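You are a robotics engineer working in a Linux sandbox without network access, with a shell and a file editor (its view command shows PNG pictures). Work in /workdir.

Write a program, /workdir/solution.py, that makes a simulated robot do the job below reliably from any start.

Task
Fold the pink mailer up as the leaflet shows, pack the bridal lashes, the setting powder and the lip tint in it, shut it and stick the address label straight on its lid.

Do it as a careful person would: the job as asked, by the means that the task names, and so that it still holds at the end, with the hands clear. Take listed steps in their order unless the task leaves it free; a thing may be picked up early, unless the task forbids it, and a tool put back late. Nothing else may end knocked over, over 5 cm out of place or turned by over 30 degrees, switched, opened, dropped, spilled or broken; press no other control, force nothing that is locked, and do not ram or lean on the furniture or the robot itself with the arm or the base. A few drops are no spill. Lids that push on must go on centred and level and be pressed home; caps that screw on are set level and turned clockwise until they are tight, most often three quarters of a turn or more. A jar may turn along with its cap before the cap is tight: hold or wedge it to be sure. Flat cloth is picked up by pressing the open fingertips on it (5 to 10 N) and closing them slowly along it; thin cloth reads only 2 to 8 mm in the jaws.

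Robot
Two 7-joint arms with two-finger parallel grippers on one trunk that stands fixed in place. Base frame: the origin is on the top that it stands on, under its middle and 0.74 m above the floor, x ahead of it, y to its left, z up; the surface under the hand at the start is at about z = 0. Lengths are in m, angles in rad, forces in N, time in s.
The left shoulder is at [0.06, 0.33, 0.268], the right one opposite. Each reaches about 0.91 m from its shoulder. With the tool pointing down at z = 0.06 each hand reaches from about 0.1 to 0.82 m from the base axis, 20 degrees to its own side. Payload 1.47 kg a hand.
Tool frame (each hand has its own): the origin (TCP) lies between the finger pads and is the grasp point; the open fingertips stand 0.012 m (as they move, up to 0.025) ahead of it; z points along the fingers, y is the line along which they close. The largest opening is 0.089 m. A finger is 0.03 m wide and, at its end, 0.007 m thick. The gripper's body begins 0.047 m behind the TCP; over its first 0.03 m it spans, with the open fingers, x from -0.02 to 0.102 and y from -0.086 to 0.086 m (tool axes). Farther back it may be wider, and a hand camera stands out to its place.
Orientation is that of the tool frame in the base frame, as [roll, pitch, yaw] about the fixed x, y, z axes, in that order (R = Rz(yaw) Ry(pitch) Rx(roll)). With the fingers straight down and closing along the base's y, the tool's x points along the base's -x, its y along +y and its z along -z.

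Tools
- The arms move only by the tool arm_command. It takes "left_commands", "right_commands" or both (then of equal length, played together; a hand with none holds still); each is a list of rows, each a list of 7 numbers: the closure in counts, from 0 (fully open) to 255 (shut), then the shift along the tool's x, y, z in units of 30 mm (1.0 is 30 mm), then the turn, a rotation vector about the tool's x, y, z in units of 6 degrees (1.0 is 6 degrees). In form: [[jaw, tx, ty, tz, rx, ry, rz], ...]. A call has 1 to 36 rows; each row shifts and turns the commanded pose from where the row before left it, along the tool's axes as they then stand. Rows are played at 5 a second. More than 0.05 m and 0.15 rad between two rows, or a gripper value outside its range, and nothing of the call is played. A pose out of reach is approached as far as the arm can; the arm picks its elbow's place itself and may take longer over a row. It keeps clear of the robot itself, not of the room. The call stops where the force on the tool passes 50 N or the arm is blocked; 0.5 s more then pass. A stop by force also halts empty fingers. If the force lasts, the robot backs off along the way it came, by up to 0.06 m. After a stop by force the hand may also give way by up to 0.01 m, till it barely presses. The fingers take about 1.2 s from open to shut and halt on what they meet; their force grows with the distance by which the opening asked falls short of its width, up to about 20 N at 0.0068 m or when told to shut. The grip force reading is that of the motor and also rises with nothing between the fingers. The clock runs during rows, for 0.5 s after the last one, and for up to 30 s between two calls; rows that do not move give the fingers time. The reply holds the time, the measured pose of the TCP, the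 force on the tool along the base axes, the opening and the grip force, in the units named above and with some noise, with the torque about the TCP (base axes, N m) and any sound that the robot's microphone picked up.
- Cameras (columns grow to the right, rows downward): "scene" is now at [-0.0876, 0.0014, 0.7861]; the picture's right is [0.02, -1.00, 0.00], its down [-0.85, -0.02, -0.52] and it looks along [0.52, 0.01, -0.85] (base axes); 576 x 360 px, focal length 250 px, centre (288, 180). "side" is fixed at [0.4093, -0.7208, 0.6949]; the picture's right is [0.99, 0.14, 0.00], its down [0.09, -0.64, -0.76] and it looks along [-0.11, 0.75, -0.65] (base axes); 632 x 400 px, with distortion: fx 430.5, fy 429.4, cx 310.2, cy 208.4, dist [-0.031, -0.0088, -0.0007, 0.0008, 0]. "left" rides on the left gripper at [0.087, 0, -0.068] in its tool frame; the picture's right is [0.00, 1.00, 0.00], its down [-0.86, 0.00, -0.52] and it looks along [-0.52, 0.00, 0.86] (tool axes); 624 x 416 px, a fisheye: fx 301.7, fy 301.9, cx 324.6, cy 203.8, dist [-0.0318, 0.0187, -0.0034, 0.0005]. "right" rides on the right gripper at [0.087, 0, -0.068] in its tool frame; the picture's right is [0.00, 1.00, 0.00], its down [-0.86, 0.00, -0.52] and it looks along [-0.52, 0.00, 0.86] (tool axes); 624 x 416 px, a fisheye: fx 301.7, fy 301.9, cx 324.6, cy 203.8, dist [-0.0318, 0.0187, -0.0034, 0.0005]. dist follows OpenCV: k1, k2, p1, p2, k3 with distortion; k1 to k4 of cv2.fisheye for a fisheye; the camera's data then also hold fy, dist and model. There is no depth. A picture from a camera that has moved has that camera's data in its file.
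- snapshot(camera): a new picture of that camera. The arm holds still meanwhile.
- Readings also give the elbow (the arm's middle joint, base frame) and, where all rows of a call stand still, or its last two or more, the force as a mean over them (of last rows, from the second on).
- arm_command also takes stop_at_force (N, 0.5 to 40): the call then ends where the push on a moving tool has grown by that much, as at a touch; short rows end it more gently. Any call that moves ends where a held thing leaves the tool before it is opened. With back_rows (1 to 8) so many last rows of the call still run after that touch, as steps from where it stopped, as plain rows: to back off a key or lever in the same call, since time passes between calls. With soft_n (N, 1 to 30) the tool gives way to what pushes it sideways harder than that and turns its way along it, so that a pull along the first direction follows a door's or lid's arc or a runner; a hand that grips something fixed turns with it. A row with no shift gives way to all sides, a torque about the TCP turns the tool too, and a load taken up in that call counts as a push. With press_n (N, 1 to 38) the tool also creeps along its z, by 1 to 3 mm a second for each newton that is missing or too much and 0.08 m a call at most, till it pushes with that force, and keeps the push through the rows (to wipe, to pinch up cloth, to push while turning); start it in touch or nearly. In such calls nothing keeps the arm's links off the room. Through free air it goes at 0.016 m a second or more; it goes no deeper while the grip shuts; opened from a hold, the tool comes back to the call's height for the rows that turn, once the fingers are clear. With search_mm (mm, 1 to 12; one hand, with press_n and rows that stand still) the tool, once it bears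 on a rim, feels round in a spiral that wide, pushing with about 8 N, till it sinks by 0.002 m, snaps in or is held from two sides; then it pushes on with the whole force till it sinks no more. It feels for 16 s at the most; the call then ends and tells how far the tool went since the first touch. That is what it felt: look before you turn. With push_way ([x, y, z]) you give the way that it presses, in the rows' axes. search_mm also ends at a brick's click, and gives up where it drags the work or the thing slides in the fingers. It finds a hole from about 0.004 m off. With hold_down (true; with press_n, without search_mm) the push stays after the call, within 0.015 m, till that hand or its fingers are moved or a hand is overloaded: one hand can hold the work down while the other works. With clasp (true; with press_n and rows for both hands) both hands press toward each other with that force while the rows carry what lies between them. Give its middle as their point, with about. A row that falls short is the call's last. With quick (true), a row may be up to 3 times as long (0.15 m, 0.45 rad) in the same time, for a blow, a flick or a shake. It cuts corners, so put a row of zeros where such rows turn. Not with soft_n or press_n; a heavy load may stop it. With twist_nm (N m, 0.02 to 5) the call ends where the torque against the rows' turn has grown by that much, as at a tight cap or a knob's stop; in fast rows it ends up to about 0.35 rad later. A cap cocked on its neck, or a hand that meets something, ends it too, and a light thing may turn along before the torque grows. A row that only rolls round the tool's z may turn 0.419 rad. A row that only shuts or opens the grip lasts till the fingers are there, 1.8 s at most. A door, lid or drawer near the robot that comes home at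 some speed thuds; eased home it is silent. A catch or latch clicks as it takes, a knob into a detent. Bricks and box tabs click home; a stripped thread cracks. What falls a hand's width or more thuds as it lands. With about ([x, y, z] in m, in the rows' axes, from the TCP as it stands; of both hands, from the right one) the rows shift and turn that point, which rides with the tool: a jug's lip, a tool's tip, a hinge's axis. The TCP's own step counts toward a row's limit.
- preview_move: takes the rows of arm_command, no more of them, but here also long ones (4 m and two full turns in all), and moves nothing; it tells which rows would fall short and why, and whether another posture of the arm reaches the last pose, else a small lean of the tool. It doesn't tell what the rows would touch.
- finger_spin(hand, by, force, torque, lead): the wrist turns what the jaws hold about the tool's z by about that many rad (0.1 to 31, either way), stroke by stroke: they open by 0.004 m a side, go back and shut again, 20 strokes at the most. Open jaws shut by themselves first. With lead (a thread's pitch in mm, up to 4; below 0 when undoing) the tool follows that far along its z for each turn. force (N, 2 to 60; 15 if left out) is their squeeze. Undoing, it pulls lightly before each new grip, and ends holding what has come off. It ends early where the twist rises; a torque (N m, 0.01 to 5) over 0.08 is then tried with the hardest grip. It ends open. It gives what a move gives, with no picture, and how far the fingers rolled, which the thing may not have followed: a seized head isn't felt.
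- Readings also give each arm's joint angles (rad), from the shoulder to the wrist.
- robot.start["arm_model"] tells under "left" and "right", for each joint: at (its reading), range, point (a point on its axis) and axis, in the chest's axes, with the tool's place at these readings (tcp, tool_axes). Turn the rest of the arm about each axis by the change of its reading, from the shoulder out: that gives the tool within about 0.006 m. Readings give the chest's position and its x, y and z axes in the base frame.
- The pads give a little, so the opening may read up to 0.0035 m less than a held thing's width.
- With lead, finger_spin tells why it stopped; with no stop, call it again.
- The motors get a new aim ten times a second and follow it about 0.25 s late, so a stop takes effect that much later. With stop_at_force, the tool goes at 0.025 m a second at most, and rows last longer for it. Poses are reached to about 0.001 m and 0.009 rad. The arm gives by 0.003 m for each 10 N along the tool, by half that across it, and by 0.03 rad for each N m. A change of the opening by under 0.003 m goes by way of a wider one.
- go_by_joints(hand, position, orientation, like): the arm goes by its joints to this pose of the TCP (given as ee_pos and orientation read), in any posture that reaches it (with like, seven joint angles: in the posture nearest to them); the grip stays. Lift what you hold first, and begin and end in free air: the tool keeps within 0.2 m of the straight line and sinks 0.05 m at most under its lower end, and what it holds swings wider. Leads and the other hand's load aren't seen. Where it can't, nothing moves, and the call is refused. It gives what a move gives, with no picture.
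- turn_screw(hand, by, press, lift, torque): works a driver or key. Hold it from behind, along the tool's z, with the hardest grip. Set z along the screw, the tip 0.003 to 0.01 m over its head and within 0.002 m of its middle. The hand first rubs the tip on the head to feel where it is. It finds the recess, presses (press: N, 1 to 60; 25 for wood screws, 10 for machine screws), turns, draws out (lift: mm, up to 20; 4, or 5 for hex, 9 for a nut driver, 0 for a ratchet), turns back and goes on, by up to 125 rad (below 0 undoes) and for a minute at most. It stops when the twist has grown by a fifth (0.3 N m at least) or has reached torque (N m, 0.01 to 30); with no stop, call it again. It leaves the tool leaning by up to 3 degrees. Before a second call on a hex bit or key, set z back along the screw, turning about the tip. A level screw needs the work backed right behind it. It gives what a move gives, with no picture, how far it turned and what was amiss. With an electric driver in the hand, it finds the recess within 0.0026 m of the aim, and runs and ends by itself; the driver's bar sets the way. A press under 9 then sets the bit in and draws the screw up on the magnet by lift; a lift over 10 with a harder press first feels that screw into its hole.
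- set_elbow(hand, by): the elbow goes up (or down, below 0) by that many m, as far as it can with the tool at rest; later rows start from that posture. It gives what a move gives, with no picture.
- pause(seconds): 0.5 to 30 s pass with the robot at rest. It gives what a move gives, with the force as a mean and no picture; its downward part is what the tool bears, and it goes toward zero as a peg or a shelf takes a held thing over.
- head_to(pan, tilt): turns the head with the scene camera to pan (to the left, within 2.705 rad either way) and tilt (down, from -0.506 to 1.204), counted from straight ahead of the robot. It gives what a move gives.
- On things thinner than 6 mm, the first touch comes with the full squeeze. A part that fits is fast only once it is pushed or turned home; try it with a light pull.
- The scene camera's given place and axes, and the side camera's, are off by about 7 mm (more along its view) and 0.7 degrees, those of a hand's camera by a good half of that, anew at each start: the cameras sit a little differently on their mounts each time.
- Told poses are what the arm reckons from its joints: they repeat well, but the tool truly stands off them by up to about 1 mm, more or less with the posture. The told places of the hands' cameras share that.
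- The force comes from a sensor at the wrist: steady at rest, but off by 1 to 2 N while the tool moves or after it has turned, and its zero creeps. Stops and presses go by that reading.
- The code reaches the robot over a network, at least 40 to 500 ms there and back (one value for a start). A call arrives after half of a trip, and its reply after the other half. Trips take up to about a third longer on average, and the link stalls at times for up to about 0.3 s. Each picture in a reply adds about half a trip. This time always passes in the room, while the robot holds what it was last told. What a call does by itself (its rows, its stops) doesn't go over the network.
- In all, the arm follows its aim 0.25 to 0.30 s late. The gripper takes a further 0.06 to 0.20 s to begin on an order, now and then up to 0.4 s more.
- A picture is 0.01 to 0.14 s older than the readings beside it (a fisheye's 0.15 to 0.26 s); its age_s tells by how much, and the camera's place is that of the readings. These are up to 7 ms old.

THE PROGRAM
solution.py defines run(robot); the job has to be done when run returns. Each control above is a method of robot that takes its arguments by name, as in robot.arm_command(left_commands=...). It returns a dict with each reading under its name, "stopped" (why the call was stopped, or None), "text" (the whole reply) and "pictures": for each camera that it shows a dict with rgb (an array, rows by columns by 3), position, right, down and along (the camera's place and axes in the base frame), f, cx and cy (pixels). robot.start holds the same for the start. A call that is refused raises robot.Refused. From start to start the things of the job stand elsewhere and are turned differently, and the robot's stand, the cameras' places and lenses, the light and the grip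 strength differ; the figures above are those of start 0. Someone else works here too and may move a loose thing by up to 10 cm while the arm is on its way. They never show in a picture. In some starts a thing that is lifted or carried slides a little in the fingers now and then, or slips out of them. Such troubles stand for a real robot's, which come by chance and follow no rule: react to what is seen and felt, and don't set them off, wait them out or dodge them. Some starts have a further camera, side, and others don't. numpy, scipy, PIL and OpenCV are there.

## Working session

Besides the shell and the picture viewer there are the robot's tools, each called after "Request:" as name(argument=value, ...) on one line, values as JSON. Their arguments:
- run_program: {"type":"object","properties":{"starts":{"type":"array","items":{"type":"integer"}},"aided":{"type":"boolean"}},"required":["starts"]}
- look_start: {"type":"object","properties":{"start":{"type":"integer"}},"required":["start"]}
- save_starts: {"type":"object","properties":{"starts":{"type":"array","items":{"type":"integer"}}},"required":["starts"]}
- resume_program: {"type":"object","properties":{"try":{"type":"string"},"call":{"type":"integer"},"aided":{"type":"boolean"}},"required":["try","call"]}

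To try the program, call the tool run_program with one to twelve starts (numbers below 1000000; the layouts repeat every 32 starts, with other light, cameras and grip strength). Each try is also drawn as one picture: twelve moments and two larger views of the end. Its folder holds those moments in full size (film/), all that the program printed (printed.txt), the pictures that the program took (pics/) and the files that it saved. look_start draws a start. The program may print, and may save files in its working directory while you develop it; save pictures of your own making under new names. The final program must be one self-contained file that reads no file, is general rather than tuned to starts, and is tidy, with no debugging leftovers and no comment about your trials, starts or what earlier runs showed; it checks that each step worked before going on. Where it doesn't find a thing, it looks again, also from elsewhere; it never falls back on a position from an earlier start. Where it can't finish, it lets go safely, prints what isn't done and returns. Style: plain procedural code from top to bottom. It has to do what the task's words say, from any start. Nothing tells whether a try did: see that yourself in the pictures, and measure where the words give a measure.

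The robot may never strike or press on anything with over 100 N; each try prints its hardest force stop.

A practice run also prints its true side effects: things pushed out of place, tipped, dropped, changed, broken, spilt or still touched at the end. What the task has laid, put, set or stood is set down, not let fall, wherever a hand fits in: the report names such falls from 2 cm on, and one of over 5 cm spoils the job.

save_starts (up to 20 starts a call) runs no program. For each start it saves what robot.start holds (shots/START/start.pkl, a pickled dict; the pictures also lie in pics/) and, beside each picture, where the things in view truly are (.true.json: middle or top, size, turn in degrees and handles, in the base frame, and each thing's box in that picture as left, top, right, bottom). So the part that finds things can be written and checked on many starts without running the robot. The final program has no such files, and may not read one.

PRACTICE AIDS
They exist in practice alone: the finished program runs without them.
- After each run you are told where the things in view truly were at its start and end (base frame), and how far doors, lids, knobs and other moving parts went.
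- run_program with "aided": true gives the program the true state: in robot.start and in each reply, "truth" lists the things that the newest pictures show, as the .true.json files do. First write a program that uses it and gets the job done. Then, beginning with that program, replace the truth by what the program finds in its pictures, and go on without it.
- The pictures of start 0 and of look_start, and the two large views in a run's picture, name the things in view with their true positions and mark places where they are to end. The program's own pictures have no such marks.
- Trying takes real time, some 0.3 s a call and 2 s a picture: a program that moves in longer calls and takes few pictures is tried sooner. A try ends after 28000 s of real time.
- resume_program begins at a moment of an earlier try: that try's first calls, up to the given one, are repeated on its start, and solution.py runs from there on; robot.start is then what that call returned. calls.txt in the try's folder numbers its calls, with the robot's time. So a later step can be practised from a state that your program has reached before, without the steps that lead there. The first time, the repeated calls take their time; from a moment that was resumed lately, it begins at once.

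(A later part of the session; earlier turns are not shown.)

Request:
run_program(starts=[184,185,186,187,188,189,190,191,192,193,194,195])

```text
start 184: the program ran to its end; ended at 790 s after 420 calls; force stops 0; side effects: none; picture: runs/119_start184/film.png
truly, at the start (base frame, m): pink mailer middle [0.185, 0.027, 0.002], turned 93.0 degrees; bridal lashes middle [0.269, -0.284, 0.013], turned -178.0 degrees; pink mailer inside top [0.181, 0.027, 0.003], turned 93.0 degrees; setting powder middle [0.274, -0.44, 0.013], turned -178.0 degrees; lip tint middle [0.272, -0.362, 0.014], turned -178.0 degrees; address label middle [0.288, 0.402, 0.076], turned 83.0 degrees; order tray middle [0.272, -0.364, 0.006], turned -178.0 degrees; pink mailer front wall middle [0.271, 0.032, 0.002], turned to 0.0 degrees (shut 90.0, open 0.0); pink mailer left front ear middle [0.276, -0.081, 0.002], turned to -0.0 degrees (shut 90.0, open 0.0); pink mailer right front ear middle [0.263, 0.144, 0.002], turned to -0.0 degrees (shut 90.0, open 0.0); pink mailer left inner wall middle [0.196, -0.176, 0.002], turned to -0.0 degrees (shut 90.0, open 0.0); pink mailer left outer wall middle [0.192, -0.101, 0.002], turned to -0.0 degrees (shut 90.0, open 0.0); pink mailer right outer wall middle [0.178, 0.155, 0.002], turned to -0.0 degrees (shut 90.0, open 0.0); pink mailer left wall top middle [0.194, -0.139, 0.002], turned to -0.0 degrees (shut 90.0, open 0.0)
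truly, at the end (base frame, m): pink mailer middle [0.28, -0.075, 0.002], turned 99.0 degrees; bridal lashes middle [0.277, -0.078, 0.029], turned -81.0 degrees; pink mailer inside top [0.276, -0.076, 0.003], turned 99.0 degrees; setting powder middle [0.273, -0.077, 0.012], turned -80.0 degrees; lip tint middle [0.277, -0.078, 0.047], turned -81.0 degrees; address label middle [0.274, -0.067, 0.07], turned 102.0 degrees; pink mailer right wall top middle [0.266, 0.014, 0.07], turned to 92.7 degrees (shut 90.0, open 0.0); pink mailer left wall top middle [0.295, -0.164, 0.07], turned to 92.3 degrees (shut 90.0, open 0.0); order tray middle [0.272, -0.364, 0.006], turned -178.0 degrees; pink mailer right outer wall middle [0.265, 0.017, 0.036], turned to 89.6 degrees (shut 90.0, open 0.0); pink mailer left outer wall middle [0.295, -0.167, 0.036], turned to 89.6 degrees (shut 90.0, open 0.0); pink mailer left back ear middle [0.267, -0.168, 0.034], turned to 90.0 degrees (shut 90.0, open 0.0); pink mailer right inner wall middle [0.266, 0.01, 0.037], turned to 86.7 degrees (shut 90.0, open 0.0); pink mailer right lid wing middle [0.266, 0.001, 0.043], turned to 99.6 degrees (shut 90.0, open 0.0); pink mailer left lid wing middle [0.291, -0.152, 0.043], turned to 100.5 degrees (shut 90.0, open 0.0); pink mailer left inner wall middle [0.294, -0.16, 0.037], turned to 87.1 degrees (shut 90.0, open 0.0)
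truly, parts that move: pink mailer front wall turns from 90 (shut) to 0 (open) degrees: 0 at the start, 0 to 136.9 on the way, 89.1 at the end; pink mailer left front ear turns from 90 (shut) to 0 (open) degrees: -0 at the start, -4.3 to 160.7 on the way, 90 at the end; pink mailer right front ear turns from 90 (shut) to 0 (open) degrees: -0 at the start, -4.3 to 165.4 on the way, 89.5 at the end; pink mailer left inner wall turns from 90 (shut) to 0 (open) degrees: -0 at the start, -0 to 104.3 on the way, 87.1 at the end; pink mailer left outer wall turns from 90 (shut) to 0 (open) degrees: -0 at the start, -0 to 90.5 on the way, 89.6 at the end; pink mailer right outer wall turns from 90 (shut) to 0 (open) degrees: -0 at the start, -0 to 90.5 on the way, 89.6 at the end; pink mailer left wall top turns from 90 (shut) to 0 (open) degrees: -0 at the start, -0 to 94.7 on the way, 92.3 at the end; pink mailer right inner wall turns from 90 (shut) to 0 (open) degrees: -0 at the start, -0 to 109.2 on the way, 86.7 at the end
The mailer is folded, packed, shut and labelled.

start 185: the program ran to its end; ended at 765 s after 415 calls; force stops 0; side effects: none; picture: runs/119_start185/film.png
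truly, at the start (base frame, m): pink mailer middle [0.261, -0.016, 0.002], turned 96.0 degrees; bridal lashes middle [0.292, -0.5, 0.013], turned 3.0 degrees; pink mailer inside top [0.257, -0.017, 0.003], turned 96.0 degrees; setting powder middle [0.284, -0.344, 0.013], turned 3.0 degrees; lip tint middle [0.288, -0.422, 0.014], turned 3.0 degrees; address label middle [0.305, 0.328, 0.076], turned 83.0 degrees; pink mailer front wall middle [0.347, -0.008, 0.002], turned to 0.0 degrees (shut 90.0, open 0.0); folded pyjama top middle [0.025, -0.572, 0.031], turned 90.0 degrees; pink mailer left front ear middle [0.356, -0.12, 0.002], turned to -0.0 degrees (shut 90.0, open 0.0); pink mailer right front ear middle [0.335, 0.104, 0.002], turned to -0.0 degrees (shut 90.0, open 0.0); folded pyjama top middle [0.028, -0.566, 0.01], turned 89.0 degrees; pink mailer left outer wall middle [0.274, -0.144, 0.002], turned to -0.0 degrees (shut 90.0, open 0.0); pink mailer right outer wall middle [0.249, 0.111, 0.002], turned to -0.0 degrees (shut 90.0, open 0.0); pink mailer left wall top middle [0.277, -0.181, 0.002], turned to -0.0 degrees (shut 90.0, open 0.0); pink mailer right wall top middle [0.245, 0.149, 0.002], turned to -0.0 degrees (shut 90.0, open 0.0); pink mailer left inner wall middle [0.281, -0.218, 0.002], turned to -0.0 degrees (shut 90.0, open 0.0)
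truly, at the end (base frame, m): pink mailer middle [0.314, -0.088, 0.002], turned 108.0 degrees; bridal lashes middle [0.314, -0.091, 0.029], turned 108.0 degrees; pink mailer inside top [0.311, -0.09, 0.003], turned 108.0 degrees; setting powder middle [0.308, -0.092, 0.012], turned 18.0 degrees; lip tint middle [0.314, -0.093, 0.047], turned 108.0 degrees; address label middle [0.307, -0.085, 0.07], turned 109.0 degrees; pink mailer right wall top middle [0.287, -0.003, 0.07], turned to 92.9 degrees (shut 90.0, open 0.0); pink mailer left wall top middle [0.342, -0.174, 0.07], turned to 92.2 degrees (shut 90.0, open 0.0); order tray middle [0.288, -0.42, 0.006], turned 3.0 degrees; pink mailer right front ear middle [0.314, 0.006, 0.035], turned to 89.5 degrees (shut 90.0, open 0.0); pink mailer right outer wall middle [0.286, 0.001, 0.036], turned to 89.6 degrees (shut 90.0, open 0.0); pink mailer left back ear middle [0.315, -0.183, 0.034], turned to 90.0 degrees (shut 90.0, open 0.0); pink mailer left outer wall middle [0.343, -0.177, 0.036], turned to 89.6 degrees (shut 90.0, open 0.0); pink mailer right inner wall middle [0.288, -0.006, 0.037], turned to 86.5 degrees (shut 90.0, open 0.0); pink mailer right lid wing middle [0.288, -0.015, 0.043], turned to 99.8 degrees (shut 90.0, open 0.0); pink mailer left lid wing middle [0.336, -0.163, 0.043], turned to 99.6 degrees (shut 90.0, open 0.0)
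truly, parts that move: pink mailer front wall turns from 90 (shut) to 0 (open) degrees: 0 at the start, 0 to 137.3 on the way, 89.1 at the end; pink mailer left front ear turns from 90 (shut) to 0 (open) degrees: -0 at the start, -4.9 to 159.9 on the way, 89.7 at the end; pink mailer right front ear turns from 90 (shut) to 0 (open) degrees: -0 at the start, -4.9 to 159.5 on the way, 89.5 at the end; pink mailer left outer wall turns from 90 (shut) to 0 (open) degrees: -0 at the start, -0 to 90.4 on the way, 89.6 at the end; pink mailer right outer wall turns from 90 (shut) to 0 (open) degrees: -0 at the start, -0 to 90.4 on the way, 89.6 at the end; pink mailer left wall top turns from 90 (shut) to 0 (open) degrees: -0 at the start, -0 to 94.1 on the way, 92.2 at the end; pink mailer right wall top turns from 90 (shut) to 0 (open) degrees: -0 at the start, -0 to 94.3 on the way, 92.9 at the end; pink mailer left inner wall turns from 90 (shut) to 0 (open) degrees: -0 at the start, -0 to 99.6 on the way, 87.2 at the end
The mailer is folded, packed, shut and labelled.

start 186: the program ran to its end; ended at 783 s after 419 calls; force stops 0; side effects: none; picture: runs/119_start186/film.png
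truly, at the start (base frame, m): pink mailer middle [0.313, 0.026, 0.002], turned 116.0 degrees; bridal lashes middle [0.388, -0.291, 0.013], turned 90.0 degrees; pink mailer inside top [0.31, 0.025, 0.003], turned 116.0 degrees; setting powder middle [0.232, -0.291, 0.013], turned 90.0 degrees; lip tint middle [0.31, -0.291, 0.014], turned 90.0 degrees; address label middle [0.344, 0.365, 0.076], turned 78.0 degrees; pink mailer front wall middle [0.39, 0.064, 0.002], turned to 0.0 degrees (shut 90.0, open 0.0); pink mailer right front ear middle [0.34, 0.165, 0.002], turned to -0.0 degrees (shut 90.0, open 0.0); order tray middle [0.308, -0.291, 0.006], turned 90.0 degrees; pink mailer left inner wall middle [0.403, -0.156, 0.002], turned to -0.0 degrees (shut 90.0, open 0.0); pink mailer left front ear middle [0.439, -0.038, 0.002], turned to -0.0 degrees (shut 90.0, open 0.0); pink mailer left wall top middle [0.387, -0.123, 0.002], turned to -0.0 degrees (shut 90.0, open 0.0); pink mailer left outer wall middle [0.37, -0.089, 0.002], turned to -0.0 degrees (shut 90.0, open 0.0); pink mailer right outer wall middle [0.257, 0.141, 0.002], turned to -0.0 degrees (shut 90.0, open 0.0); pink mailer left back ear middle [0.287, -0.112, 0.002], turned to 0.0 degrees (shut 90.0, open 0.0); pink mailer right wall top middle [0.24, 0.175, 0.002], turned to -0.0 degrees (shut 90.0, open 0.0)
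truly, at the end (base frame, m): pink mailer middle [0.357, -0.028, 0.002], turned 111.0 degrees; bridal lashes middle [0.356, -0.031, 0.029], turned 112.0 degrees; pink mailer inside top [0.354, -0.03, 0.003], turned 111.0 degrees; setting powder middle [0.354, -0.041, 0.012], turned 115.0 degrees; lip tint middle [0.354, -0.031, 0.047], turned 111.0 degrees; address label middle [0.351, -0.023, 0.07], turned 112.0 degrees; pink mailer right wall top middle [0.324, 0.056, 0.07], turned to 93.0 degrees (shut 90.0, open 0.0); pink mailer left wall top middle [0.39, -0.112, 0.07], turned to 92.5 degrees (shut 90.0, open 0.0); order tray middle [0.308, -0.291, 0.006], turned 90.0 degrees; pink mailer right front ear middle [0.352, 0.066, 0.035], turned to 89.5 degrees (shut 90.0, open 0.0); pink mailer left back ear middle [0.364, -0.122, 0.034], turned to 90.0 degrees (shut 90.0, open 0.0); pink mailer right outer wall middle [0.323, 0.059, 0.036], turned to 89.6 degrees (shut 90.0, open 0.0); pink mailer left outer wall middle [0.391, -0.115, 0.036], turned to 89.6 degrees (shut 90.0, open 0.0); pink mailer right inner wall middle [0.326, 0.052, 0.037], turned to 86.4 degrees (shut 90.0, open 0.0); pink mailer right lid wing middle [0.327, 0.042, 0.044], turned to 102.4 degrees (shut 90.0, open 0.0); pink mailer left lid wing middle [0.384, -0.101, 0.043], turned to 99.9 degrees (shut 90.0, open 0.0)
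truly, parts that move: pink mailer front wall turns from 90 (shut) to 0 (open) degrees: 0 at the start, 0 to 136.9 on the way, 89.1 at the end; pink mailer right front ear turns from 90 (shut) to 0 (open) degrees: -0 at the start, -4.3 to 160.4 on the way, 89.5 at the end; pink mailer left inner wall turns from 90 (shut) to 0 (open) degrees: -0 at the start, -0 to 103.2 on the way, 86.9 at the end; pink mailer left front ear turns from 90 (shut) to 0 (open) degrees: -0 at the start, -4.3 to 156.8 on the way, 89.7 at the end; pink mailer left wall top turns from 90 (shut) to 0 (open) degrees: -0 at the start, -0 to 94.1 on the way, 92.5 at the end; pink mailer left outer wall turns from 90 (shut) to 0 (open) degrees: -0 at the start, -0 to 90.4 on the way, 89.6 at the end; pink mailer right outer wall turns from 90 (shut) to 0 (open) degrees: -0 at the start, -0 to 90.4 on the way, 89.6 at the end; pink mailer left back ear turns from 90 (shut) to 0 (open) degrees: 0 at the start, -37.8 to 168.4 on the way, 90 at the end
The mailer is folded, packed, shut and labelled.

start 187: the program ran to its end; ended at 736 s after 410 calls; force stops 0; side effects: none; picture: runs/119_start187/film.png
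truly, at the start (base frame, m): pink mailer middle [0.237, -0.061, 0.002], turned 73.0 degrees; bridal lashes middle [0.293, -0.497, 0.013], turned -8.0 degrees; pink mailer inside top [0.233, -0.06, 0.003], turned 73.0 degrees; setting powder middle [0.316, -0.342, 0.013], turned -8.0 degrees; lip tint middle [0.304, -0.42, 0.014], turned -8.0 degrees; address label middle [0.283, 0.34, 0.076], turned 102.0 degrees; pink mailer right front ear middle [0.35, 0.022, 0.002], turned to -0.0 degrees (shut 90.0, open 0.0); pink mailer front wall middle [0.319, -0.086, 0.002], turned to 0.0 degrees (shut 90.0, open 0.0); pink mailer right outer wall middle [0.274, 0.061, 0.002], turned to -0.0 degrees (shut 90.0, open 0.0); pink mailer right wall top middle [0.285, 0.098, 0.002], turned to -0.0 degrees (shut 90.0, open 0.0); pink mailer left front ear middle [0.285, -0.193, 0.002], turned to -0.0 degrees (shut 90.0, open 0.0); pink mailer right inner wall middle [0.295, 0.133, 0.002], turned to -0.0 degrees (shut 90.0, open 0.0); folded pyjama top middle [0.025, -0.572, 0.031], turned 90.0 degrees; pink mailer right back ear middle [0.188, 0.071, 0.002], turned to 0.0 degrees (shut 90.0, open 0.0); pink mailer left outer wall middle [0.2, -0.184, 0.002], turned to -0.0 degrees (shut 90.0, open 0.0); pink mailer back wall middle [0.154, -0.036, 0.002], turned to -0.0 degrees (shut 90.0, open 0.0)
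truly, at the end (base frame, m): pink mailer middle [0.324, -0.048, 0.002], turned 106.0 degrees; bridal lashes middle [0.322, -0.051, 0.029], turned 105.0 degrees; pink mailer inside top [0.32, -0.049, 0.003], turned 106.0 degrees; setting powder middle [0.318, -0.05, 0.012], turned 16.0 degrees; lip tint middle [0.322, -0.05, 0.047], turned 106.0 degrees; address label middle [0.319, -0.042, 0.07], turned 105.0 degrees; pink mailer right wall top middle [0.3, 0.039, 0.071], turned to 89.9 degrees (shut 90.0, open 0.0); pink mailer left wall top middle [0.349, -0.135, 0.071], turned to 90.6 degrees (shut 90.0, open 0.0); pink mailer right front ear middle [0.328, 0.046, 0.035], turned to 89.6 degrees (shut 90.0, open 0.0); pink mailer right outer wall middle [0.299, 0.042, 0.036], turned to 89.6 degrees (shut 90.0, open 0.0); label feeder middle [0.223, 0.327, 0.038], turned 102.0 degrees; pink mailer left back ear middle [0.322, -0.142, 0.034], turned to 89.9 degrees (shut 90.0, open 0.0); pink mailer left outer wall middle [0.35, -0.138, 0.036], turned to 89.6 degrees (shut 90.0, open 0.0); pink mailer right inner wall middle [0.301, 0.035, 0.037], turned to 89.5 degrees (shut 90.0, open 0.0); pink mailer right lid wing middle [0.301, 0.026, 0.043], turned to 99.6 degrees (shut 90.0, open 0.0); pink mailer left lid wing middle [0.343, -0.124, 0.043], turned to 99.5 degrees (shut 90.0, open 0.0)
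truly, parts that move: pink mailer right front ear turns from 90 (shut) to 0 (open) degrees: -0 at the start, -4.9 to 165.2 on the way, 89.6 at the end; pink mailer front wall turns from 90 (shut) to 0 (open) degrees: 0 at the start, 0 to 137.3 on the way, 89.1 at the end; pink mailer right outer wall turns from 90 (shut) to 0 (open) degrees: -0 at the start, -0 to 90.5 on the way, 89.6 at the end; pink mailer right wall top turns from 90 (shut) to 0 (open) degrees: -0 at the start, -0 to 90 on the way, 89.9 at the end; pink mailer left front ear turns from 90 (shut) to 0 (open) degrees: -0 at the start, -4.9 to 165.2 on the way, 90 at the end; pink mailer right inner wall turns from 90 (shut) to 0 (open) degrees: -0 at the start, -0 to 107 on the way, 89.5 at the end; pink mailer right back ear turns from 90 (shut) to 0 (open) degrees: 0 at the start, -49.4 to 161.8 on the way, 89.6 at the end; pink mailer left outer wall turns from 90 (shut) to 0 (open) degrees: -0 at the start, -0 to 90.5 on the way, 89.6 at the end
The mailer is folded, packed, shut and labelled.

start 188: the program ran to its end; ended at 760 s after 414 calls; force stops 0; side effects: none; picture: runs/119_start188/film.png
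truly, at the start (base frame, m): pink mailer middle [0.28, 0.045, 0.002], turned 84.0 degrees; bridal lashes middle [0.334, -0.332, 0.013], turned 91.0 degrees; pink mailer inside top [0.276, 0.046, 0.003], turned 84.0 degrees; setting powder middle [0.178, -0.335, 0.013], turned 91.0 degrees; lip tint middle [0.256, -0.334, 0.014], turned 91.0 degrees; address label middle [0.313, 0.369, 0.076], turned 97.0 degrees; pink mailer front wall middle [0.365, 0.036, 0.002], turned to 0.0 degrees (shut 90.0, open 0.0); pink mailer right front ear middle [0.376, 0.148, 0.002], turned to -0.0 degrees (shut 90.0, open 0.0); pink mailer left front ear middle [0.352, -0.076, 0.002], turned to -0.0 degrees (shut 90.0, open 0.0); folded pyjama top middle [0.025, -0.572, 0.031], turned 90.0 degrees; folded pyjama top middle [0.028, -0.566, 0.01], turned 89.0 degrees; pink mailer right outer wall middle [0.294, 0.172, 0.002], turned to -0.0 degrees (shut 90.0, open 0.0); pink mailer right wall top middle [0.298, 0.21, 0.002], turned to -0.0 degrees (shut 90.0, open 0.0); pink mailer left outer wall middle [0.266, -0.082, 0.002], turned to -0.0 degrees (shut 90.0, open 0.0); pink mailer right inner wall middle [0.302, 0.247, 0.002], turned to -0.0 degrees (shut 90.0, open 0.0); pink mailer left wall top middle [0.262, -0.12, 0.002], turned to -0.0 degrees (shut 90.0, open 0.0)
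truly, at the end (base frame, m): pink mailer middle [0.326, -0.037, 0.002], turned 106.0 degrees; bridal lashes middle [0.328, -0.05, 0.029], turned -74.0 degrees; pink mailer inside top [0.322, -0.038, 0.003], turned 106.0 degrees; setting powder middle [0.321, -0.039, 0.012], turned 106.0 degrees; lip tint middle [0.325, -0.044, 0.047], turned -74.0 degrees; address label middle [0.322, -0.031, 0.07], turned 107.0 degrees; pink mailer right wall top middle [0.301, 0.05, 0.07], turned to 92.2 degrees (shut 90.0, open 0.0); pink mailer left wall top middle [0.351, -0.124, 0.071], turned to 90.6 degrees (shut 90.0, open 0.0); order tray middle [0.254, -0.334, 0.006], turned 91.0 degrees; pink mailer right front ear middle [0.329, 0.058, 0.035], turned to 89.8 degrees (shut 90.0, open 0.0); pink mailer right outer wall middle [0.3, 0.053, 0.036], turned to 89.6 degrees (shut 90.0, open 0.0); pink mailer left back ear middle [0.324, -0.131, 0.034], turned to 90.0 degrees (shut 90.0, open 0.0); pink mailer left outer wall middle [0.352, -0.127, 0.036], turned to 89.6 degrees (shut 90.0, open 0.0); label feeder middle [0.252, 0.362, 0.038], turned 97.0 degrees; pink mailer right inner wall middle [0.302, 0.046, 0.037], turned to 87.2 degrees (shut 90.0, open 0.0); pink mailer right lid wing middle [0.303, 0.037, 0.043], turned to 100.0 degrees (shut 90.0, open 0.0)
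truly, parts that move: pink mailer front wall turns from 90 (shut) to 0 (open) degrees: 0 at the start, 0 to 136.4 on the way, 89.1 at the end; pink mailer right front ear turns from 90 (shut) to 0 (open) degrees: -0 at the start, -3.5 to 158.3 on the way, 89.8 at the end; pink mailer left front ear turns from 90 (shut) to 0 (open) degrees: -0 at the start, -3.5 to 164.7 on the way, 90 at the end; pink mailer right outer wall turns from 90 (shut) to 0 (open) degrees: -0 at the start, -0 to 90.4 on the way, 89.6 at the end; pink mailer right wall top turns from 90 (shut) to 0 (open) degrees: -0 at the start, -0 to 94.2 on the way, 92.2 at the end; pink mailer left outer wall turns from 90 (shut) to 0 (open) degrees: -0 at the start, -0 to 90.4 on the way, 89.6 at the end; pink mailer right inner wall turns from 90 (shut) to 0 (open) degrees: -0 at the start, -0 to 109.6 on the way, 87.2 at the end; pink mailer left wall top turns from 90 (shut) to 0 (open) degrees: -0 at the start, -0 to 92.3 on the way, 90.6 at the end
The mailer is folded, packed, shut and labelled.

start 189: the program ran to its end; ended at 1088 s after 508 calls; force stops 0; side effects: none; picture: runs/119_start189/film.png
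truly, at the start (base frame, m): pink mailer middle [0.127, -0.141, 0.002], turned -107.0 degrees; bridal lashes middle [0.03, 0.188, 0.013], turned -89.0 degrees; pink mailer inside top [0.13, -0.142, 0.003], turned -107.0 degrees; setting powder middle [0.186, 0.19, 0.013], turned -89.0 degrees; lip tint middle [0.108, 0.189, 0.014], turned -89.0 degrees; address label middle [0.024, -0.496, 0.076], turned -73.0 degrees; leaflet middle [0.545, -0.116, 0.133], turned -94.0 degrees; shorts middle [0.608, -0.531, 0.028], its own corners (two of the hem, then the upper outer ends) [[0.533, -0.539, 0.001], [0.623, -0.438, 0.002], [0.573, -0.481, 0.023], [0.707, -0.492, 0.001]], the middle of its top edge [0.669, -0.477, 0.017], 20% lying open; pink mailer right lid wing middle [0.259, -0.292, 0.002], turned to 0.0 degrees (shut 90.0, open 0.0); pyjama top middle [0.629, 0.206, 0.035], its own corners (two of the hem, then the upper outer ends) [[0.653, 0.146, 0.001], [0.606, 0.197, 0.001], [0.64, 0.312, 0.001], [0.668, 0.231, 0.001]], the middle of its top edge [0.65, 0.222, 0.077], 17% lying open; pink mailer tuck flap middle [0.367, -0.212, 0.002], turned to -0.0 degrees (shut 90.0, open 0.0); folded shorts middle [0.34, -0.748, 0.024], turned 0.0 degrees; folded shorts middle [0.34, -0.755, 0.008], turned 0.0 degrees; pink mailer left lid wing middle [0.32, -0.086, 0.002], turned to 0.0 degrees (shut 90.0, open 0.0); label feeder middle [0.082, -0.477, 0.038], turned -73.0 degrees; pink mailer right back ear middle [0.175, -0.273, 0.002], turned to 0.0 degrees (shut 90.0, open 0.0)
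truly, at the end (base frame, m): pink mailer middle [0.27, -0.048, 0.002], turned 25.0 degrees; bridal lashes middle [0.267, -0.045, 0.029], turned 23.0 degrees; pink mailer inside top [0.268, -0.044, 0.003], turned 25.0 degrees; setting powder middle [0.268, -0.037, 0.012], turned -67.0 degrees; lip tint middle [0.265, -0.046, 0.047], turned 23.0 degrees; address label middle [0.262, -0.049, 0.07], turned 26.0 degrees; pink mailer right wall top middle [0.351, -0.009, 0.071], turned to 89.7 degrees (shut 90.0, open 0.0); pink mailer left wall top middle [0.188, -0.086, 0.071], turned to 90.4 degrees (shut 90.0, open 0.0); pink mailer left front ear middle [0.201, -0.113, 0.035], turned to 89.9 degrees (shut 90.0, open 0.0); pink mailer back wall middle [0.248, -0.002, 0.036], turned to 91.1 degrees (shut 90.0, open 0.0); order tray middle [0.11, 0.189, 0.006], turned -89.0 degrees; pink mailer front wall middle [0.292, -0.095, 0.036], turned to 89.1 degrees (shut 90.0, open 0.0); pink mailer tuck flap middle [0.291, -0.092, 0.035], turned to 88.1 degrees (shut 90.0, open 0.0); pink mailer right lid wing middle [0.339, -0.013, 0.043], turned to 100.2 degrees (shut 90.0, open 0.0); pink mailer lid middle [0.27, -0.048, 0.068], turned to 91.5 degrees (shut 90.0, open 0.0); pink mailer right inner wall middle [0.348, -0.011, 0.037], turned to 89.7 degrees (shut 90.0, open 0.0)
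truly, parts that move: pink mailer right lid wing turns from 90 (shut) to 0 (open) degrees: 0 at the start, 0 to 168.7 on the way, 100.2 at the end; pink mailer tuck flap turns from 90 (shut) to 0 (open) degrees: -0 at the start, -25.5 to 114.6 on the way, 88.1 at the end; pink mailer left lid wing turns from 90 (shut) to 0 (open) degrees: 0 at the start, -0.4 to 172 on the way, 100 at the end; pink mailer right back ear turns from 90 (shut) to 0 (open) degrees: 0 at the start, -33.4 to 168.7 on the way, 89.4 at the end; pink mailer lid turns from 90 (shut) to 0 (open) degrees: -0 at the start, -69 to 91.5 on the way, 91.5 at the end; pink mailer back wall turns from 90 (shut) to 0 (open) degrees: -0 at the start, -0.1 to 157.4 on the way, 91.1 at the end; pink mailer right wall top turns from 90 (shut) to 0 (open) degrees: -0 at the start, -0 to 94.8 on the way, 89.7 at the end; pink mailer right outer wall turns from 90 (shut) to 0 (open) degrees: -0 at the start, -0 to 90.4 on the way, 89.6 at the end
The mailer is folded, packed, shut and labelled.

start 190: the program ran to its end; ended at 738 s after 412 calls; force stops 0; side effects: none; picture: runs/119_start190/film.png
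truly, at the start (base frame, m): pink mailer middle [0.289, -0.054, 0.002], turned 88.0 degrees; bridal lashes middle [0.384, -0.382, 0.013], turned 92.0 degrees; pink mailer inside top [0.285, -0.053, 0.003], turned 88.0 degrees; setting powder middle [0.228, -0.387, 0.013], turned 92.0 degrees; lip tint middle [0.306, -0.384, 0.014], turned 92.0 degrees; address label middle [0.342, 0.297, 0.076], turned 117.0 degrees; pink mailer right front ear middle [0.379, 0.056, 0.002], turned to -0.0 degrees (shut 90.0, open 0.0); pink mailer front wall middle [0.375, -0.057, 0.002], turned to 0.0 degrees (shut 90.0, open 0.0); folded pyjama top middle [0.075, -0.622, 0.031], turned 90.0 degrees; pink mailer right outer wall middle [0.295, 0.074, 0.002], turned to -0.0 degrees (shut 90.0, open 0.0); pink mailer right wall top middle [0.296, 0.112, 0.002], turned to -0.0 degrees (shut 90.0, open 0.0); pink mailer left front ear middle [0.369, -0.17, 0.002], turned to -0.0 degrees (shut 90.0, open 0.0); folded pyjama top middle [0.078, -0.616, 0.01], turned 89.0 degrees; pink mailer right inner wall middle [0.298, 0.149, 0.002], turned to -0.0 degrees (shut 90.0, open 0.0); pink mailer right back ear middle [0.21, 0.063, 0.002], turned to 0.0 degrees (shut 90.0, open 0.0); pink mailer left outer wall middle [0.284, -0.181, 0.002], turned to -0.0 degrees (shut 90.0, open 0.0)
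truly, at the end (base frame, m): pink mailer middle [0.335, -0.03, 0.002], turned 106.0 degrees; bridal lashes middle [0.334, -0.031, 0.029], turned -74.0 degrees; pink mailer inside top [0.331, -0.031, 0.003], turned 106.0 degrees; setting powder middle [0.329, -0.033, 0.012], turned 107.0 degrees; lip tint middle [0.333, -0.032, 0.047], turned -74.0 degrees; address label middle [0.329, -0.024, 0.07], turned 107.0 degrees; label feeder middle [0.288, 0.269, 0.038], turned 117.0 degrees; pink mailer right wall top middle [0.31, 0.057, 0.07], turned to 91.0 degrees (shut 90.0, open 0.0); pink mailer left wall top middle [0.36, -0.116, 0.07], turned to 91.8 degrees (shut 90.0, open 0.0); pink mailer right front ear middle [0.338, 0.065, 0.035], turned to 90.0 degrees (shut 90.0, open 0.0); pink mailer left back ear middle [0.333, -0.124, 0.034], turned to 90.0 degrees (shut 90.0, open 0.0); pink mailer right outer wall middle [0.309, 0.06, 0.036], turned to 89.6 degrees (shut 90.0, open 0.0); pink mailer left outer wall middle [0.361, -0.12, 0.036], turned to 89.6 degrees (shut 90.0, open 0.0); order tray middle [0.304, -0.384, 0.006], turned 92.0 degrees; pink mailer right inner wall middle [0.311, 0.053, 0.037], turned to 88.4 degrees (shut 90.0, open 0.0); pink mailer right lid wing middle [0.312, 0.043, 0.044], turned to 102.4 degrees (shut 90.0, open 0.0)
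truly, parts that move: pink mailer right front ear turns from 90 (shut) to 0 (open) degrees: -0 at the start, -5.1 to 164.6 on the way, 90 at the end; pink mailer front wall turns from 90 (shut) to 0 (open) degrees: 0 at the start, 0 to 137.4 on the way, 89.1 at the end; pink mailer right outer wall turns from 90 (shut) to 0 (open) degrees: -0 at the start, -0 to 90.5 on the way, 89.6 at the end; pink mailer right wall top turns from 90 (shut) to 0 (open) degrees: -0 at the start, -0 to 91 on the way, 91 at the end; pink mailer left front ear turns from 90 (shut) to 0 (open) degrees: -0 at the start, -5.1 to 159 on the way, 89.8 at the end; pink mailer right inner wall turns from 90 (shut) to 0 (open) degrees: -0 at the start, -0 to 109.7 on the way, 88.4 at the end; pink mailer right back ear turns from 90 (shut) to 0 (open) degrees: 0 at the start, -69.8 to 162.5 on the way, 90 at the end; pink mailer left outer wall turns from 90 (shut) to 0 (open) degrees: -0 at the start, -0 to 90.4 on the way, 89.6 at the end
The mailer is folded, packed, shut and labelled.

start 191: the program ran to its end; ended at 841 s after 415 calls; force stops 0; side effects: none; picture: runs/119_start191/film.png
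truly, at the start (base frame, m): pink mailer middle [0.329, 0.065, 0.002], turned 126.0 degrees; bridal lashes middle [0.238, -0.29, 0.013], turned -91.0 degrees; pink mailer inside top [0.326, 0.063, 0.003], turned 126.0 degrees; setting powder middle [0.394, -0.292, 0.013], turned -91.0 degrees; lip tint middle [0.316, -0.291, 0.014], turned -91.0 degrees; address label middle [0.361, 0.364, 0.076], turned 86.0 degrees; order tray middle [0.318, -0.291, 0.006], turned -91.0 degrees; pink mailer left inner wall middle [0.448, -0.099, 0.002], turned to -0.0 degrees (shut 90.0, open 0.0); pink mailer front wall middle [0.399, 0.115, 0.002], turned to 0.0 degrees (shut 90.0, open 0.0); pink mailer left wall top middle [0.427, -0.069, 0.002], turned to -0.0 degrees (shut 90.0, open 0.0); pink mailer right front ear middle [0.331, 0.206, 0.002], turned to -0.0 degrees (shut 90.0, open 0.0); pink mailer left back ear middle [0.327, -0.076, 0.002], turned to 0.0 degrees (shut 90.0, open 0.0); pink mailer right outer wall middle [0.254, 0.169, 0.002], turned to -0.0 degrees (shut 90.0, open 0.0); pink mailer left outer wall middle [0.404, -0.039, 0.002], turned to -0.0 degrees (shut 90.0, open 0.0); pink mailer left front ear middle [0.464, 0.023, 0.002], turned to -0.0 degrees (shut 90.0, open 0.0); pink mailer left lid wing middle [0.255, -0.122, 0.002], turned to 0.0 degrees (shut 90.0, open 0.0)
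truly, at the end (base frame, m): pink mailer middle [0.363, -0.05, 0.002], turned 115.0 degrees; bridal lashes middle [0.362, -0.056, 0.029], turned -65.0 degrees; pink mailer inside top [0.359, -0.052, 0.003], turned 115.0 degrees; setting powder middle [0.361, -0.052, 0.012], turned -155.0 degrees; lip tint middle [0.361, -0.052, 0.047], turned -65.0 degrees; address label middle [0.356, -0.045, 0.07], turned 115.0 degrees; pink mailer left wall top middle [0.4, -0.132, 0.07], turned to 91.7 degrees (shut 90.0, open 0.0); pink mailer right wall top middle [0.325, 0.032, 0.07], turned to 92.5 degrees (shut 90.0, open 0.0); order tray middle [0.318, -0.291, 0.006], turned -91.0 degrees; pink mailer left back ear middle [0.375, -0.144, 0.034], turned to 89.9 degrees (shut 90.0, open 0.0); pink mailer right front ear middle [0.352, 0.044, 0.035], turned to 89.5 degrees (shut 90.0, open 0.0); pink mailer left outer wall middle [0.402, -0.135, 0.036], turned to 89.6 degrees (shut 90.0, open 0.0); pink mailer right outer wall middle [0.324, 0.035, 0.036], turned to 89.6 degrees (shut 90.0, open 0.0); pink mailer left lid wing middle [0.393, -0.121, 0.044], turned to 100.4 degrees (shut 90.0, open 0.0); pink mailer left inner wall middle [0.399, -0.129, 0.037], turned to 87.7 degrees (shut 90.0, open 0.0); pink mailer right lid wing middle [0.329, 0.019, 0.044], turned to 100.0 degrees (shut 90.0, open 0.0)
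truly, parts that move: pink mailer left inner wall turns from 90 (shut) to 0 (open) degrees: -0 at the start, -0 to 108.7 on the way, 87.7 at the end; pink mailer front wall turns from 90 (shut) to 0 (open) degrees: 0 at the start, 0 to 136.1 on the way, 89.1 at the end; pink mailer left wall top turns from 90 (shut) to 0 (open) degrees: -0 at the start, -0 to 94.2 on the way, 91.7 at the end; pink mailer right front ear turns from 90 (shut) to 0 (open) degrees: -0 at the start, -3 to 163.8 on the way, 89.5 at the end; pink mailer left back ear turns from 90 (shut) to 0 (open) degrees: 0 at the start, -39.6 to 166.3 on the way, 89.9 at the end; pink mailer right outer wall turns from 90 (shut) to 0 (open) degrees: -0 at the start, -0 to 90.5 on the way, 89.6 at the end; pink mailer left outer wall turns from 90 (shut) to 0 (open) degrees: -0 at the start, -0 to 90.5 on the way, 89.6 at the end; pink mailer left front ear turns from 90 (shut) to 0 (open) degrees: -0 at the start, -3 to 163.5 on the way, 89.6 at the end
The mailer is folded, packed, shut and labelled.

start 192: the program ran to its end; ended at 800 s after 419 calls; force stops 0; side effects: none; picture: runs/119_start192/film.png
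truly, at the start (base frame, m): pink mailer middle [0.304, 0.05, 0.002], turned 94.0 degrees; bridal lashes middle [0.377, -0.289, 0.013], turned 89.0 degrees; pink mailer inside top [0.3, 0.05, 0.003], turned 94.0 degrees; setting powder middle [0.221, -0.285, 0.013], turned 89.0 degrees; lip tint middle [0.299, -0.287, 0.014], turned 89.0 degrees; address label middle [0.313, 0.386, 0.076], turned 79.0 degrees; pink mailer front wall middle [0.39, 0.056, 0.002], turned to 0.0 degrees (shut 90.0, open 0.0); pink mailer right front ear middle [0.381, 0.168, 0.002], turned to -0.0 degrees (shut 90.0, open 0.0); pink mailer right outer wall middle [0.296, 0.178, 0.002], turned to -0.0 degrees (shut 90.0, open 0.0); pink mailer right wall top middle [0.294, 0.215, 0.002], turned to -0.0 degrees (shut 90.0, open 0.0); pink mailer left front ear middle [0.396, -0.057, 0.002], turned to -0.0 degrees (shut 90.0, open 0.0); pink mailer back wall middle [0.218, 0.044, 0.002], turned to -0.0 degrees (shut 90.0, open 0.0); pink mailer right back ear middle [0.213, 0.157, 0.002], turned to 0.0 degrees (shut 90.0, open 0.0); pink mailer right inner wall middle [0.291, 0.252, 0.002], turned to -0.0 degrees (shut 90.0, open 0.0); order tray middle [0.297, -0.287, 0.006], turned 89.0 degrees; pink mailer left inner wall middle [0.317, -0.152, 0.002], turned to -0.0 degrees (shut 90.0, open 0.0)
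truly, at the end (base frame, m): pink mailer middle [0.363, 0.058, 0.002], turned 107.0 degrees; bridal lashes middle [0.361, 0.056, 0.029], turned 107.0 degrees; pink mailer inside top [0.36, 0.057, 0.003], turned 107.0 degrees; lip tint middle [0.359, 0.055, 0.047], turned 107.0 degrees; address label middle [0.358, 0.065, 0.07], turned 107.0 degrees; pink mailer right wall top middle [0.337, 0.145, 0.07], turned to 93.2 degrees (shut 90.0, open 0.0); pink mailer left wall top middle [0.389, -0.028, 0.07], turned to 91.3 degrees (shut 90.0, open 0.0); label feeder middle [0.253, 0.397, 0.038], turned 79.0 degrees; pink mailer right front ear middle [0.365, 0.153, 0.035], turned to 89.9 degrees (shut 90.0, open 0.0); pink mailer left back ear middle [0.363, -0.036, 0.034], turned to 90.0 degrees (shut 90.0, open 0.0); pink mailer right outer wall middle [0.336, 0.148, 0.036], turned to 89.6 degrees (shut 90.0, open 0.0); pink mailer left outer wall middle [0.39, -0.031, 0.036], turned to 89.6 degrees (shut 90.0, open 0.0); pink mailer right inner wall middle [0.338, 0.141, 0.037], turned to 86.2 degrees (shut 90.0, open 0.0); pink mailer right lid wing middle [0.339, 0.131, 0.044], turned to 102.5 degrees (shut 90.0, open 0.0); pink mailer left lid wing middle [0.384, -0.015, 0.044], turned to 102.5 degrees (shut 90.0, open 0.0); pink mailer left inner wall middle [0.388, -0.024, 0.037], turned to 88.1 degrees (shut 90.0, open 0.0)
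truly, parts that move: pink mailer front wall turns from 90 (shut) to 0 (open) degrees: 0 at the start, 0 to 137 on the way, 89.1 at the end; pink mailer right front ear turns from 90 (shut) to 0 (open) degrees: -0 at the start, -4.4 to 161 on the way, 89.9 at the end; pink mailer right outer wall turns from 90 (shut) to 0 (open) degrees: -0 at the start, -0 to 90.5 on the way, 89.6 at the end; pink mailer right wall top turns from 90 (shut) to 0 (open) degrees: -0 at the start, -0 to 94.3 on the way, 93.2 at the end; pink mailer left front ear turns from 90 (shut) to 0 (open) degrees: -0 at the start, -4.4 to 163.7 on the way, 90 at the end; pink mailer back wall turns from 90 (shut) to 0 (open) degrees: -0 at the start, -0 to 159.8 on the way, 91.1 at the end; pink mailer right back ear turns from 90 (shut) to 0 (open) degrees: 0 at the start, -69.3 to 164.9 on the way, 90 at the end; pink mailer right inner wall turns from 90 (shut) to 0 (open) degrees: -0 at the start, -0 to 101.7 on the way, 86.2 at the end
The mailer is folded, packed, shut and labelled.

start 193: the program ran to its end; ended at 741 s after 413 calls; force stops 0; side effects: none; picture: runs/119_start193/film.png
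truly, at the start (base frame, m): pink mailer middle [0.281, -0.053, 0.002], turned 103.0 degrees; bridal lashes middle [0.375, -0.383, 0.013], turned 89.0 degrees; pink mailer inside top [0.277, -0.053, 0.003], turned 103.0 degrees; setting powder middle [0.219, -0.381, 0.013], turned 89.0 degrees; lip tint middle [0.297, -0.382, 0.014], turned 89.0 degrees; address label middle [0.398, 0.292, 0.076], turned 61.0 degrees; folded pyjama top middle [0.075, -0.622, 0.031], turned 90.0 degrees; folded pyjama top middle [0.078, -0.616, 0.01], turned 89.0 degrees; pink mailer front wall middle [0.365, -0.034, 0.002], turned to 0.0 degrees (shut 90.0, open 0.0); pink mailer left front ear middle [0.388, -0.144, 0.002], turned to -0.0 degrees (shut 90.0, open 0.0); pink mailer right front ear middle [0.339, 0.076, 0.002], turned to -0.0 degrees (shut 90.0, open 0.0); pink mailer left outer wall middle [0.309, -0.178, 0.002], turned to -0.0 degrees (shut 90.0, open 0.0); pink mailer left wall top middle [0.317, -0.214, 0.002], turned to -0.0 degrees (shut 90.0, open 0.0); pink mailer right outer wall middle [0.253, 0.072, 0.002], turned to -0.0 degrees (shut 90.0, open 0.0); pink mailer back wall middle [0.197, -0.071, 0.002], turned to -0.0 degrees (shut 90.0, open 0.0); pink mailer left inner wall middle [0.325, -0.251, 0.002], turned to -0.0 degrees (shut 90.0, open 0.0)
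truly, at the end (base frame, m): pink mailer middle [0.355, -0.089, 0.002], turned 116.0 degrees; bridal lashes middle [0.355, -0.091, 0.029], turned -64.0 degrees; pink mailer inside top [0.351, -0.09, 0.003], turned 116.0 degrees; setting powder middle [0.349, -0.094, 0.012], turned 116.0 degrees; lip tint middle [0.354, -0.092, 0.047], turned -64.0 degrees; address label middle [0.35, -0.086, 0.07], turned 116.0 degrees; pink mailer right wall top middle [0.315, -0.008, 0.071], turned to 90.3 degrees (shut 90.0, open 0.0); pink mailer left wall top middle [0.395, -0.169, 0.07], turned to 91.1 degrees (shut 90.0, open 0.0); order tray middle [0.295, -0.382, 0.006], turned 89.0 degrees; pink mailer right front ear middle [0.341, 0.005, 0.035], turned to 89.5 degrees (shut 90.0, open 0.0); pink mailer left back ear middle [0.37, -0.182, 0.034], turned to 90.0 degrees (shut 90.0, open 0.0); label feeder middle [0.345, 0.322, 0.038], turned 61.0 degrees; pink mailer right outer wall middle [0.314, -0.005, 0.036], turned to 89.6 degrees (shut 90.0, open 0.0); pink mailer left outer wall middle [0.396, -0.172, 0.036], turned to 89.6 degrees (shut 90.0, open 0.0); pink mailer right inner wall middle [0.317, -0.011, 0.037], turned to 89.1 degrees (shut 90.0, open 0.0); pink mailer right lid wing middle [0.319, -0.02, 0.043], turned to 99.6 degrees (shut 90.0, open 0.0)
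truly, parts that move: pink mailer front wall turns from 90 (shut) to 0 (open) degrees: 0 at the start, 0 to 136.9 on the way, 89.1 at the end; pink mailer left front ear turns from 90 (shut) to 0 (open) degrees: -0 at the start, -4.3 to 159.1 on the way, 89.7 at the end; pink mailer right front ear turns from 90 (shut) to 0 (open) degrees: -0 at the start, -4.3 to 157.9 on the way, 89.5 at the end; pink mailer left outer wall turns from 90 (shut) to 0 (open) degrees: -0 at the start, -0 to 90.4 on the way, 89.6 at the end; pink mailer left wall top turns from 90 (shut) to 0 (open) degrees: -0 at the start, -0 to 92 on the way, 91.1 at the end; pink mailer right outer wall turns from 90 (shut) to 0 (open) degrees: -0 at the start, -0 to 90.4 on the way, 89.6 at the end; pink mailer back wall turns from 90 (shut) to 0 (open) degrees: -0 at the start, -0 to 160.7 on the way, 91.1 at the end; pink mailer left inner wall turns from 90 (shut) to 0 (open) degrees: -0 at the start, -0 to 107.7 on the way, 88.3 at the end
The mailer is folded, packed, shut and labelled.

start 194: the program ran to its end; ended at 817 s after 406 calls; force stops 0; side effects: none; picture: runs/119_start194/film.png
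truly, at the start (base frame, m): pink mailer middle [0.22, -0.011, 0.002], turned 83.0 degrees; bridal lashes middle [0.332, -0.477, 0.013], turned 1.0 degrees; pink mailer inside top [0.216, -0.011, 0.003], turned 83.0 degrees; setting powder middle [0.329, -0.321, 0.013], turned 1.0 degrees; lip tint middle [0.33, -0.399, 0.014], turned 1.0 degrees; address label middle [0.285, 0.375, 0.076], turned 126.0 degrees; pink mailer front wall middle [0.305, -0.021, 0.002], turned to 0.0 degrees (shut 90.0, open 0.0); pink mailer right front ear middle [0.317, 0.091, 0.002], turned to -0.0 degrees (shut 90.0, open 0.0); pink mailer left front ear middle [0.291, -0.133, 0.002], turned to -0.0 degrees (shut 90.0, open 0.0); order tray middle [0.33, -0.397, 0.006], turned 1.0 degrees; pink mailer right outer wall middle [0.235, 0.116, 0.002], turned to -0.0 degrees (shut 90.0, open 0.0); pink mailer right wall top middle [0.24, 0.153, 0.002], turned to -0.0 degrees (shut 90.0, open 0.0); pink mailer left outer wall middle [0.205, -0.138, 0.002], turned to -0.0 degrees (shut 90.0, open 0.0); pink mailer right inner wall middle [0.244, 0.19, 0.002], turned to -0.0 degrees (shut 90.0, open 0.0); pink mailer left wall top middle [0.201, -0.176, 0.002], turned to -0.0 degrees (shut 90.0, open 0.0); pink mailer left inner wall middle [0.196, -0.213, 0.002], turned to -0.0 degrees (shut 90.0, open 0.0)
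truly, at the end (base frame, m): pink mailer middle [0.338, -0.032, 0.002], turned 108.0 degrees; bridal lashes middle [0.337, -0.032, 0.029], turned 108.0 degrees; pink mailer inside top [0.334, -0.033, 0.003], turned 108.0 degrees; setting powder middle [0.336, -0.031, 0.012], turned -71.0 degrees; lip tint middle [0.336, -0.033, 0.047], turned 108.0 degrees; address label middle [0.331, -0.026, 0.07], turned 108.0 degrees; pink mailer right wall top middle [0.311, 0.054, 0.071], turned to 90.0 degrees (shut 90.0, open 0.0); pink mailer left wall top middle [0.365, -0.118, 0.07], turned to 91.6 degrees (shut 90.0, open 0.0); pink mailer right front ear middle [0.339, 0.063, 0.035], turned to 89.8 degrees (shut 90.0, open 0.0); label feeder middle [0.236, 0.339, 0.038], turned 126.0 degrees; pink mailer left back ear middle [0.339, -0.126, 0.034], turned to 90.0 degrees (shut 90.0, open 0.0); pink mailer right outer wall middle [0.31, 0.057, 0.036], turned to 89.6 degrees (shut 90.0, open 0.0); pink mailer left outer wall middle [0.366, -0.121, 0.036], turned to 89.6 degrees (shut 90.0, open 0.0); pink mailer right inner wall middle [0.312, 0.05, 0.037], turned to 89.4 degrees (shut 90.0, open 0.0); pink mailer right lid wing middle [0.313, 0.041, 0.043], turned to 100.1 degrees (shut 90.0, open 0.0); pink mailer left lid wing middle [0.36, -0.107, 0.043], turned to 99.7 degrees (shut 90.0, open 0.0)
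truly, parts that move: pink mailer front wall turns from 90 (shut) to 0 (open) degrees: 0 at the start, 0 to 137.2 on the way, 89.1 at the end; pink mailer right front ear turns from 90 (shut) to 0 (open) degrees: -0 at the start, -4.7 to 159.1 on the way, 89.8 at the end; pink mailer left front ear turns from 90 (shut) to 0 (open) degrees: -0 at the start, -4.7 to 163.1 on the way, 90 at the end; pink mailer right outer wall turns from 90 (shut) to 0 (open) degrees: -0 at the start, -0 to 90.4 on the way, 89.6 at the end; pink mailer right wall top turns from 90 (shut) to 0 (open) degrees: -0 at the start, -0 to 90 on the way, 90 at the end; pink mailer left outer wall turns from 90 (shut) to 0 (open) degrees: -0 at the start, -0 to 90.5 on the way, 89.6 at the end; pink mailer right inner wall turns from 90 (shut) to 0 (open) degrees: -0 at the start, -0 to 109 on the way, 89.4 at the end; pink mailer left wall top turns from 90 (shut) to 0 (open) degrees: -0 at the start, -0.1 to 94.2 on the way, 91.6 at the end
The mailer is folded, packed, shut and labelled.

start 195: the program ran to its end; ended at 852 s after 418 calls; force stops 0; side effects: none; picture: runs/119_start195/film.png
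truly, at the start (base frame, m): pink mailer middle [0.274, 0.046, 0.002], turned 69.0 degrees; bridal lashes middle [0.374, -0.288, 0.013], turned 90.0 degrees; pink mailer inside top [0.27, 0.047, 0.003], turned 69.0 degrees; setting powder middle [0.218, -0.288, 0.013], turned 90.0 degrees; lip tint middle [0.296, -0.288, 0.014], turned 90.0 degrees; address label middle [0.303, 0.414, 0.076], turned 90.0 degrees; pink mailer right front ear middle [0.393, 0.12, 0.002], turned to -0.0 degrees (shut 90.0, open 0.0); pink mailer right wall top middle [0.333, 0.2, 0.002], turned to -0.0 degrees (shut 90.0, open 0.0); pink mailer right outer wall middle [0.32, 0.165, 0.002], turned to -0.0 degrees (shut 90.0, open 0.0); pink mailer right inner wall middle [0.347, 0.235, 0.002], turned to -0.0 degrees (shut 90.0, open 0.0); pink mailer front wall middle [0.354, 0.015, 0.002], turned to 0.0 degrees (shut 90.0, open 0.0); pink mailer right back ear middle [0.235, 0.181, 0.002], turned to 0.0 degrees (shut 90.0, open 0.0); pink mailer left front ear middle [0.312, -0.09, 0.002], turned to -0.0 degrees (shut 90.0, open 0.0); order tray middle [0.294, -0.288, 0.006], turned 90.0 degrees; pink mailer back wall middle [0.193, 0.076, 0.002], turned to -0.0 degrees (shut 90.0, open 0.0); pink mailer left wall top middle [0.214, -0.109, 0.002], turned to -0.0 degrees (shut 90.0, open 0.0)
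truly, at the end (base frame, m): pink mailer middle [0.364, 0.045, 0.002], turned 108.0 degrees; bridal lashes middle [0.361, 0.045, 0.029], turned 108.0 degrees; pink mailer inside top [0.36, 0.044, 0.003], turned 108.0 degrees; setting powder middle [0.354, 0.042, 0.012], turned 108.0 degrees; lip tint middle [0.361, 0.043, 0.047], turned 108.0 degrees; address label middle [0.358, 0.053, 0.07], turned 107.0 degrees; pink mailer left wall top middle [0.392, -0.04, 0.071], turned to 90.6 degrees (shut 90.0, open 0.0); pink mailer right wall top middle [0.336, 0.131, 0.07], turned to 92.7 degrees (shut 90.0, open 0.0); pink mailer left back ear middle [0.365, -0.049, 0.034], turned to 90.0 degrees (shut 90.0, open 0.0); pink mailer right front ear middle [0.364, 0.14, 0.035], turned to 89.8 degrees (shut 90.0, open 0.0); pink mailer left outer wall middle [0.393, -0.044, 0.036], turned to 89.6 degrees (shut 90.0, open 0.0); pink mailer right outer wall middle [0.335, 0.134, 0.036], turned to 89.6 degrees (shut 90.0, open 0.0); pink mailer left lid wing middle [0.386, -0.029, 0.043], turned to 100.0 degrees (shut 90.0, open 0.0); order tray middle [0.294, -0.288, 0.006], turned 90.0 degrees; pink mailer left inner wall middle [0.391, -0.037, 0.037], turned to 88.8 degrees (shut 90.0, open 0.0); pink mailer right inner wall middle [0.338, 0.128, 0.037], turned to 86.7 degrees (shut 90.0, open 0.0)
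truly, parts that move: pink mailer right front ear turns from 90 (shut) to 0 (open) degrees: -0 at the start, -5.9 to 164.2 on the way, 89.8 at the end; pink mailer right wall top turns from 90 (shut) to 0 (open) degrees: -0 at the start, -0 to 93.9 on the way, 92.7 at the end; pink mailer right outer wall turns from 90 (shut) to 0 (open) degrees: -0 at the start, -0 to 90.5 on the way, 89.6 at the end; pink mailer right inner wall turns from 90 (shut) to 0 (open) degrees: -0 at the start, -0 to 105.5 on the way, 86.7 at the end; pink mailer front wall turns from 90 (shut) to 0 (open) degrees: 0 at the start, 0 to 137.9 on the way, 89.1 at the end; pink mailer right back ear turns from 90 (shut) to 0 (open) degrees: 0 at the start, -73 to 166 on the way, 90 at the end; pink mailer left front ear turns from 90 (shut) to 0 (open) degrees: -0 at the start, -5.9 to 154.7 on the way, 89.7 at the end; pink mailer back wall turns from 90 (shut) to 0 (open) degrees: -0 at the start, -0 to 160.9 on the way, 91.1 at the end
The mailer is folded, packed, shut and labelled.
```

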